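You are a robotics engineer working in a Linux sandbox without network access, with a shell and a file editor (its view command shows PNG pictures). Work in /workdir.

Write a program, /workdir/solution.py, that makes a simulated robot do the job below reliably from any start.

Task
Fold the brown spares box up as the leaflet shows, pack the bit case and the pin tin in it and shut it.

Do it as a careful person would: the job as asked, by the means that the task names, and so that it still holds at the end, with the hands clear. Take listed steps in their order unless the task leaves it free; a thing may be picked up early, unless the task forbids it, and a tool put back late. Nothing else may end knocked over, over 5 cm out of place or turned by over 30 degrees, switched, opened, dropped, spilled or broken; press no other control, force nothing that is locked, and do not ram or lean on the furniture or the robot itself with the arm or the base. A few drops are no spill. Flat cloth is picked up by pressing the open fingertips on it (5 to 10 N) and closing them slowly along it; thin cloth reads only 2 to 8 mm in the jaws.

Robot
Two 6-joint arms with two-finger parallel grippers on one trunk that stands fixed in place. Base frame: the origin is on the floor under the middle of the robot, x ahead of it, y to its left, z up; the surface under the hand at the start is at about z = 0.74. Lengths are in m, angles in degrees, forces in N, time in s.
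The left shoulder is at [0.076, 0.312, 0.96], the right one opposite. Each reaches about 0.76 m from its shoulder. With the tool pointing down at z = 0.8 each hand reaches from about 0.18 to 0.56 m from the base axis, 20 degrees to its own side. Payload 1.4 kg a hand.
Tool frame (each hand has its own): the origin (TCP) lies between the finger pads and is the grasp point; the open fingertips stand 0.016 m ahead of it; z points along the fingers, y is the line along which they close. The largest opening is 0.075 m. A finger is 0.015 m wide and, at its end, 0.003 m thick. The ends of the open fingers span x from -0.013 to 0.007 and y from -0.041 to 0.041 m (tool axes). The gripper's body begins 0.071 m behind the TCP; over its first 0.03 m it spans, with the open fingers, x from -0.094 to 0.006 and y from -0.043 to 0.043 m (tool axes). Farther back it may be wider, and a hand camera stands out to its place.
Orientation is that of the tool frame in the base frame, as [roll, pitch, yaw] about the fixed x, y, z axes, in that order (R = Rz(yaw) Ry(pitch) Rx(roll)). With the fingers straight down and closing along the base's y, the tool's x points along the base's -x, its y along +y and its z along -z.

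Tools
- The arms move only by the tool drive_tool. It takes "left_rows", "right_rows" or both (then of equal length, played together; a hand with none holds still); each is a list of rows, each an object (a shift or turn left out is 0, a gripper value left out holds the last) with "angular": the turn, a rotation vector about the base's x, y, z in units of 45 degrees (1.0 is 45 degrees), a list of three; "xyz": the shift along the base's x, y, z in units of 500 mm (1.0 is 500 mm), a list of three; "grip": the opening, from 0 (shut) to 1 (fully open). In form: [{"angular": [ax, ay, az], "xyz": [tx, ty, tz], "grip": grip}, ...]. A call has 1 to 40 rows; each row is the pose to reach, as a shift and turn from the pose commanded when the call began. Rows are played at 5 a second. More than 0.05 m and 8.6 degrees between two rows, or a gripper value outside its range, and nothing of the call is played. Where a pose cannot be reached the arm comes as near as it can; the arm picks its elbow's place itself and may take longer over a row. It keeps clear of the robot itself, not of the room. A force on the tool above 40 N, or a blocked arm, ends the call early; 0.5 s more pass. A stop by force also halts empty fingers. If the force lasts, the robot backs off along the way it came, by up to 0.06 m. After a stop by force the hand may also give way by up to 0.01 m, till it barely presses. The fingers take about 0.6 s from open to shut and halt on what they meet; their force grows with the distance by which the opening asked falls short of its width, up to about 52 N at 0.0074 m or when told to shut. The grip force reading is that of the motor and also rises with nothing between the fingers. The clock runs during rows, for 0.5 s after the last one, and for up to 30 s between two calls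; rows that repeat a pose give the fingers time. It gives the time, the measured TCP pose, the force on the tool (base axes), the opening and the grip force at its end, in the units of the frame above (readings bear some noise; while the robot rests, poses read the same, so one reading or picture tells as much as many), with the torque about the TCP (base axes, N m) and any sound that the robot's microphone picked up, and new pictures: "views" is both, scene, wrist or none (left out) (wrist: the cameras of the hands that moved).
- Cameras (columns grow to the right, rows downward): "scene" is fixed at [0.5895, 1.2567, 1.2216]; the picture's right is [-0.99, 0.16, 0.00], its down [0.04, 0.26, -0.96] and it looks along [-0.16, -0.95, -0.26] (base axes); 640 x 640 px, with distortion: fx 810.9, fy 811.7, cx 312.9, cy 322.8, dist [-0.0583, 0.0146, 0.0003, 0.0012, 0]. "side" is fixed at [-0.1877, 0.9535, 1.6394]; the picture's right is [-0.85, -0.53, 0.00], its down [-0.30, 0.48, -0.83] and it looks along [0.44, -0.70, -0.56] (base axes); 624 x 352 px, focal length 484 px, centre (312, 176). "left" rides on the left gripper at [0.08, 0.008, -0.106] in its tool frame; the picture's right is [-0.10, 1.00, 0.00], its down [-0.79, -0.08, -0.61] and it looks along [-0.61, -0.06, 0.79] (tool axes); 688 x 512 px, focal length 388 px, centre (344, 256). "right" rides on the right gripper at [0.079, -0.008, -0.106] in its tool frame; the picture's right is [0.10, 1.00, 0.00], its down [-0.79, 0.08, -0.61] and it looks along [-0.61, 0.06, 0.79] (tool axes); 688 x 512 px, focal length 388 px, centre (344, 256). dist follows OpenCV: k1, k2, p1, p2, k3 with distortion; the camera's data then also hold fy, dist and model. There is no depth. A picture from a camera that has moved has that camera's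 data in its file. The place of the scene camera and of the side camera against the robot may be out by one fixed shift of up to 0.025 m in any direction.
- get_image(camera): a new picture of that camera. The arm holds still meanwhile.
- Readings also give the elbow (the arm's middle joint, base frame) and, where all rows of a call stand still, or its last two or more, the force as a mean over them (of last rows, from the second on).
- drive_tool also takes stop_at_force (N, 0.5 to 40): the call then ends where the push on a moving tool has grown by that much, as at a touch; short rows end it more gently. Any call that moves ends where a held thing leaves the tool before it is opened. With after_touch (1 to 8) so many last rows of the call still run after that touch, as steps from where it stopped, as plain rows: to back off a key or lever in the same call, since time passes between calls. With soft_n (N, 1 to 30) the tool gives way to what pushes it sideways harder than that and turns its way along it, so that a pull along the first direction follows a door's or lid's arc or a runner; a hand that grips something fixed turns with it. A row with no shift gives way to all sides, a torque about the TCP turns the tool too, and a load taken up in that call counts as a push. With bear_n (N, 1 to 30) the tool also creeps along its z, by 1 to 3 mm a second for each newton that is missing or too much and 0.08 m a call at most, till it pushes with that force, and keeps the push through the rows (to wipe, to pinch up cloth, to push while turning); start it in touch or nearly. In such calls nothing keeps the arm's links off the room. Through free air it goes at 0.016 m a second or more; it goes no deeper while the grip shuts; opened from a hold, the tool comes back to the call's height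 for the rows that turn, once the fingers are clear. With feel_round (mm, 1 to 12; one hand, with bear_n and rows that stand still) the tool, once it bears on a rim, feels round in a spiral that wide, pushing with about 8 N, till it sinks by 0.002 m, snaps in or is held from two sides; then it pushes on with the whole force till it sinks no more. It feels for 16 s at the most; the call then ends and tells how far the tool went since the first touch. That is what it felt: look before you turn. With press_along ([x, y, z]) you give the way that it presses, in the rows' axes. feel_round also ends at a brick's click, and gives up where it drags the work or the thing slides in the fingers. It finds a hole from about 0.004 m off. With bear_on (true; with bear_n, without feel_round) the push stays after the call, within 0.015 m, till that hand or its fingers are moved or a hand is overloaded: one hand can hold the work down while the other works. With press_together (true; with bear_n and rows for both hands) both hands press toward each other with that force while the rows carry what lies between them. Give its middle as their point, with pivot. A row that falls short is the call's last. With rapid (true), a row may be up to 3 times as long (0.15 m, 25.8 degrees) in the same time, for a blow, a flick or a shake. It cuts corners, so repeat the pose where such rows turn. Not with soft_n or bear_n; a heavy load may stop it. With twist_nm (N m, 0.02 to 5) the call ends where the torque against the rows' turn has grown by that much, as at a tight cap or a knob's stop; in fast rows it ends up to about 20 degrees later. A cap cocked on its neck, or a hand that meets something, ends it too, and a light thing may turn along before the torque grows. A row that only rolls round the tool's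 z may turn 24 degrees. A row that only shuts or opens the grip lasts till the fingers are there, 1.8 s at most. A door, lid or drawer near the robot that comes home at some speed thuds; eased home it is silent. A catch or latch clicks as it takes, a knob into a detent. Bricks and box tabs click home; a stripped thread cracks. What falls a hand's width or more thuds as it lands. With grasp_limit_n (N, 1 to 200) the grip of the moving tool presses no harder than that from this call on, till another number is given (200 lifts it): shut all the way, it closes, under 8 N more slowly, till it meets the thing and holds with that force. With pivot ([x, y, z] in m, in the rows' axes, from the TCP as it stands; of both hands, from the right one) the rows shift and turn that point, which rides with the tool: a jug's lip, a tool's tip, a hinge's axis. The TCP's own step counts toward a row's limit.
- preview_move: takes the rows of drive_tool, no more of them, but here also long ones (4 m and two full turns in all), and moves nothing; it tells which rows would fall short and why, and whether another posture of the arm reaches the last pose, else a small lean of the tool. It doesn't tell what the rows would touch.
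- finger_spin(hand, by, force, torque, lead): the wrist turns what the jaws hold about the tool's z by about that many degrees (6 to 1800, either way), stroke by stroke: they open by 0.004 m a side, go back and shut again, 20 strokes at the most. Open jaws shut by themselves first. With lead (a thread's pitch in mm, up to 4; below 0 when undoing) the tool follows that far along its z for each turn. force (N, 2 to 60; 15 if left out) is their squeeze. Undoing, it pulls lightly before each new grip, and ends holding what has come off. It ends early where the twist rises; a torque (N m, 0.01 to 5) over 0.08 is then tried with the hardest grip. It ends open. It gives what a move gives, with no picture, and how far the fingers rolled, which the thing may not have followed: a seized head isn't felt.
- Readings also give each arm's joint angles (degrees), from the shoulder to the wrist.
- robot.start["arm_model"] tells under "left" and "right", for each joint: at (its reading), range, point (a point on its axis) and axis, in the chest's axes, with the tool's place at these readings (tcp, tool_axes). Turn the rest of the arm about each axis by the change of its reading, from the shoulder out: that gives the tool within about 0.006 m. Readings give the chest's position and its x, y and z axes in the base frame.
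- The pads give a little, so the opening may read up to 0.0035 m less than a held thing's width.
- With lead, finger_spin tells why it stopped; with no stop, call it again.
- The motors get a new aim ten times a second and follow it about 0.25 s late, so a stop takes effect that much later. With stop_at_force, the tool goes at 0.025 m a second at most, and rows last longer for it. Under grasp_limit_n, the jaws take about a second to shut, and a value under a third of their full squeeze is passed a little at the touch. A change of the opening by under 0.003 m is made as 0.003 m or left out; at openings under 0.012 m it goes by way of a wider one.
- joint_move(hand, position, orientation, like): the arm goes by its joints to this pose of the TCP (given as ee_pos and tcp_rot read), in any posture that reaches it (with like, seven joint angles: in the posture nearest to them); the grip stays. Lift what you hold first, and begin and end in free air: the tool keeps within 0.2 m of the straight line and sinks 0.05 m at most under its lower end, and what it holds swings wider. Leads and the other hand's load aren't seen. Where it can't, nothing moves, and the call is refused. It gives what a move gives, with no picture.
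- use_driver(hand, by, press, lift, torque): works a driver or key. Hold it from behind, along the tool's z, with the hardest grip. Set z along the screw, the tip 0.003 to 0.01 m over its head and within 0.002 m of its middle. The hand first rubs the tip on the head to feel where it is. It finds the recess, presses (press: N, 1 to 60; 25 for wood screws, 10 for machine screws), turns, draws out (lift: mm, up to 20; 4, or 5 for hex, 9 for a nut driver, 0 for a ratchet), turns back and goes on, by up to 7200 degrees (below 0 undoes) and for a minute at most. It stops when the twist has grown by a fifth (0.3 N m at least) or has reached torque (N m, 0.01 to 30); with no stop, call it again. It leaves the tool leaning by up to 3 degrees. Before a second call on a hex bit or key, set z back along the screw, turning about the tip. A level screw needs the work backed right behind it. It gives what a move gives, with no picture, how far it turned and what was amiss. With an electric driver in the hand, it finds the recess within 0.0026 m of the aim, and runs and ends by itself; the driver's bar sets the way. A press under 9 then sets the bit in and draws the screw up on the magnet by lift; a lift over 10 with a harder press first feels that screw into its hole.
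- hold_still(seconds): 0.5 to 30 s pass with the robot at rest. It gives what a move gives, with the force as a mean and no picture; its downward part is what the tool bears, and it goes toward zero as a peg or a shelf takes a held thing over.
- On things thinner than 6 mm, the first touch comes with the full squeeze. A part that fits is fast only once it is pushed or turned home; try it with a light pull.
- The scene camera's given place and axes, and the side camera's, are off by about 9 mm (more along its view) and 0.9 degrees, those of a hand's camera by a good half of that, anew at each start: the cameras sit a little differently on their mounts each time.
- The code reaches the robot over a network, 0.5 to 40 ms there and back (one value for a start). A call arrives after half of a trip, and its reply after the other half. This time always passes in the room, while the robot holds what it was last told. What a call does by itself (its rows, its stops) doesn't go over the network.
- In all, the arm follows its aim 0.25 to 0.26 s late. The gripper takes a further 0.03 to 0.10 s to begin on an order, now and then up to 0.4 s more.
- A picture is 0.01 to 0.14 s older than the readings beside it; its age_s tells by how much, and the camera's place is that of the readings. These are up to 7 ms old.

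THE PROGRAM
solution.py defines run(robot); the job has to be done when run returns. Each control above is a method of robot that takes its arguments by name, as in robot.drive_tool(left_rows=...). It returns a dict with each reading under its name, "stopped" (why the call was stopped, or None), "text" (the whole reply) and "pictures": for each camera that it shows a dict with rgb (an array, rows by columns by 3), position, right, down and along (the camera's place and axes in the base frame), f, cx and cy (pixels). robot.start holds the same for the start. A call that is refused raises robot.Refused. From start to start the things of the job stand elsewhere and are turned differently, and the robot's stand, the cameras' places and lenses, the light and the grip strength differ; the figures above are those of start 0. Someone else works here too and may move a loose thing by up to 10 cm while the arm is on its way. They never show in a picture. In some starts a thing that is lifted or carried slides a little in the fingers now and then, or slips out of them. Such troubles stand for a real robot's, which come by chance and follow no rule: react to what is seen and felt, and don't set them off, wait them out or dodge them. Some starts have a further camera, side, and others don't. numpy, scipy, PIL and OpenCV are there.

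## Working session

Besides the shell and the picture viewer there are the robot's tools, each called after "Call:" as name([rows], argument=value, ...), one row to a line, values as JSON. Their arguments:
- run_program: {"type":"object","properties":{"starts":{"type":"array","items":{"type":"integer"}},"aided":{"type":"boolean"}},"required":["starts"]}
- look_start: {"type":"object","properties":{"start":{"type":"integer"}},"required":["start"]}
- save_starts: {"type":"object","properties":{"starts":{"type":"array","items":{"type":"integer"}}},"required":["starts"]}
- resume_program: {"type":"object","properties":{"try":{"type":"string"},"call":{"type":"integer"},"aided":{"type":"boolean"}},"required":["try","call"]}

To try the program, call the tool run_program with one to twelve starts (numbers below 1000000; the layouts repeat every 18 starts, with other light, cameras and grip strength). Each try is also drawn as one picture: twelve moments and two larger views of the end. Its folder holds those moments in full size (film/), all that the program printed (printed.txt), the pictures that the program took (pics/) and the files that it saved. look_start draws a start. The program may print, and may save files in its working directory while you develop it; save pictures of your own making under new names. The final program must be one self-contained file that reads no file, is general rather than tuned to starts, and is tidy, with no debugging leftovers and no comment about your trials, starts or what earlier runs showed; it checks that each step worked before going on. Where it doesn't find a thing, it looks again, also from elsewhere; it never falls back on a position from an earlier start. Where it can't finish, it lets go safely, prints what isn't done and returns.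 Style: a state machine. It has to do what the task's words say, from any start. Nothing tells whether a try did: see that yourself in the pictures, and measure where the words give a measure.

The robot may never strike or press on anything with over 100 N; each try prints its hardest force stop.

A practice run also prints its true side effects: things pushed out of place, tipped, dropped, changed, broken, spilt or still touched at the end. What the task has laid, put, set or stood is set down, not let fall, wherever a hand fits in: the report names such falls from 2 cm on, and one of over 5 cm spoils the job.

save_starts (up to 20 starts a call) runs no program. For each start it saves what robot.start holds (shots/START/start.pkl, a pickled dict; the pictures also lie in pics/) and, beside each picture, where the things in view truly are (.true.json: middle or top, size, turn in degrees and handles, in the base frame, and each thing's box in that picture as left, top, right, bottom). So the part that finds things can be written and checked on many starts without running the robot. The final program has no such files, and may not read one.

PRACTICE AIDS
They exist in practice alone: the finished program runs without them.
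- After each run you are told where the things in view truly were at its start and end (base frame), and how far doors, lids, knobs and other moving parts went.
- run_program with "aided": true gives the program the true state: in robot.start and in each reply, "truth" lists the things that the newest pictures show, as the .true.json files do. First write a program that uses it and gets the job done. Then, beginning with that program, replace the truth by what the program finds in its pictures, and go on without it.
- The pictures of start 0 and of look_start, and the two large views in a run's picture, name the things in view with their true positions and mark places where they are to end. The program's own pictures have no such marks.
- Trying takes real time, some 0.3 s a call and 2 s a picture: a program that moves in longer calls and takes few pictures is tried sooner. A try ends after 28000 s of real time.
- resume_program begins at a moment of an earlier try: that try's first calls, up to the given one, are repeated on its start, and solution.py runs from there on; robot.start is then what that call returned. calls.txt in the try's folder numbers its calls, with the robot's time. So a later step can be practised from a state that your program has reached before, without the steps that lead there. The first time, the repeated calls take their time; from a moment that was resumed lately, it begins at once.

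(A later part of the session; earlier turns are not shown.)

View /tmp/v.png

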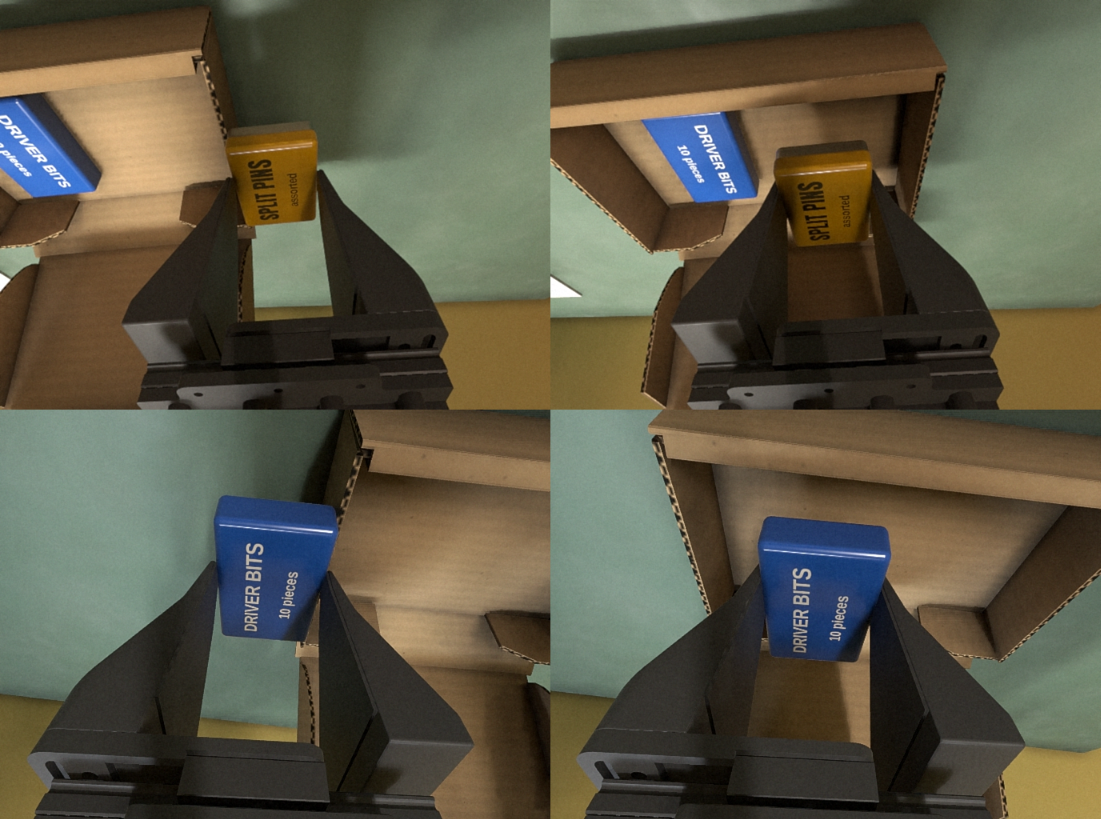

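```bash
cd /workdir && cmp solution.py runs/131_start186/solution.py && echo "same as tested" && grep -nE "truth|pickle|open\(|imwrite|debug|TODO|start [0-9]" solution.py; grep -c "The box is folded, packed and shut" runs/131_*/printed.txt | tr '\n' ' '; echo; grep -h "warning\|trouble" runs/131_*/printed.txt | cut -c1-110; wc -l solution.py
```

```text
same as tested
runs/131_start180/printed.txt:1 runs/131_start184/printed.txt:1 runs/131_start186/printed.txt:1 runs/131_start187/printed.txt:1 runs/131_start188/printed.txt:1 runs/131_start210/printed.txt:1 runs/131_start211/printed.txt:1 runs/131_start212/printed.txt:1 runs/131_start213/printed.txt:1 runs/131_start214/printed.txt:1 runs/131_start215/printed.txt:1 runs/131_start245/printed.txt:1 
  trouble: stopped in row 11 (right hand): the force on the tool changed by as much as was asked; the commande
  trouble: stopped in row 24 (right hand): the force on the tool passed its limit at 40 N (the readings are fr
  trouble: stopped in row 18 (right hand): the force on the tool passed its limit at 40 N (the readings are fr
1957 solution.py
```

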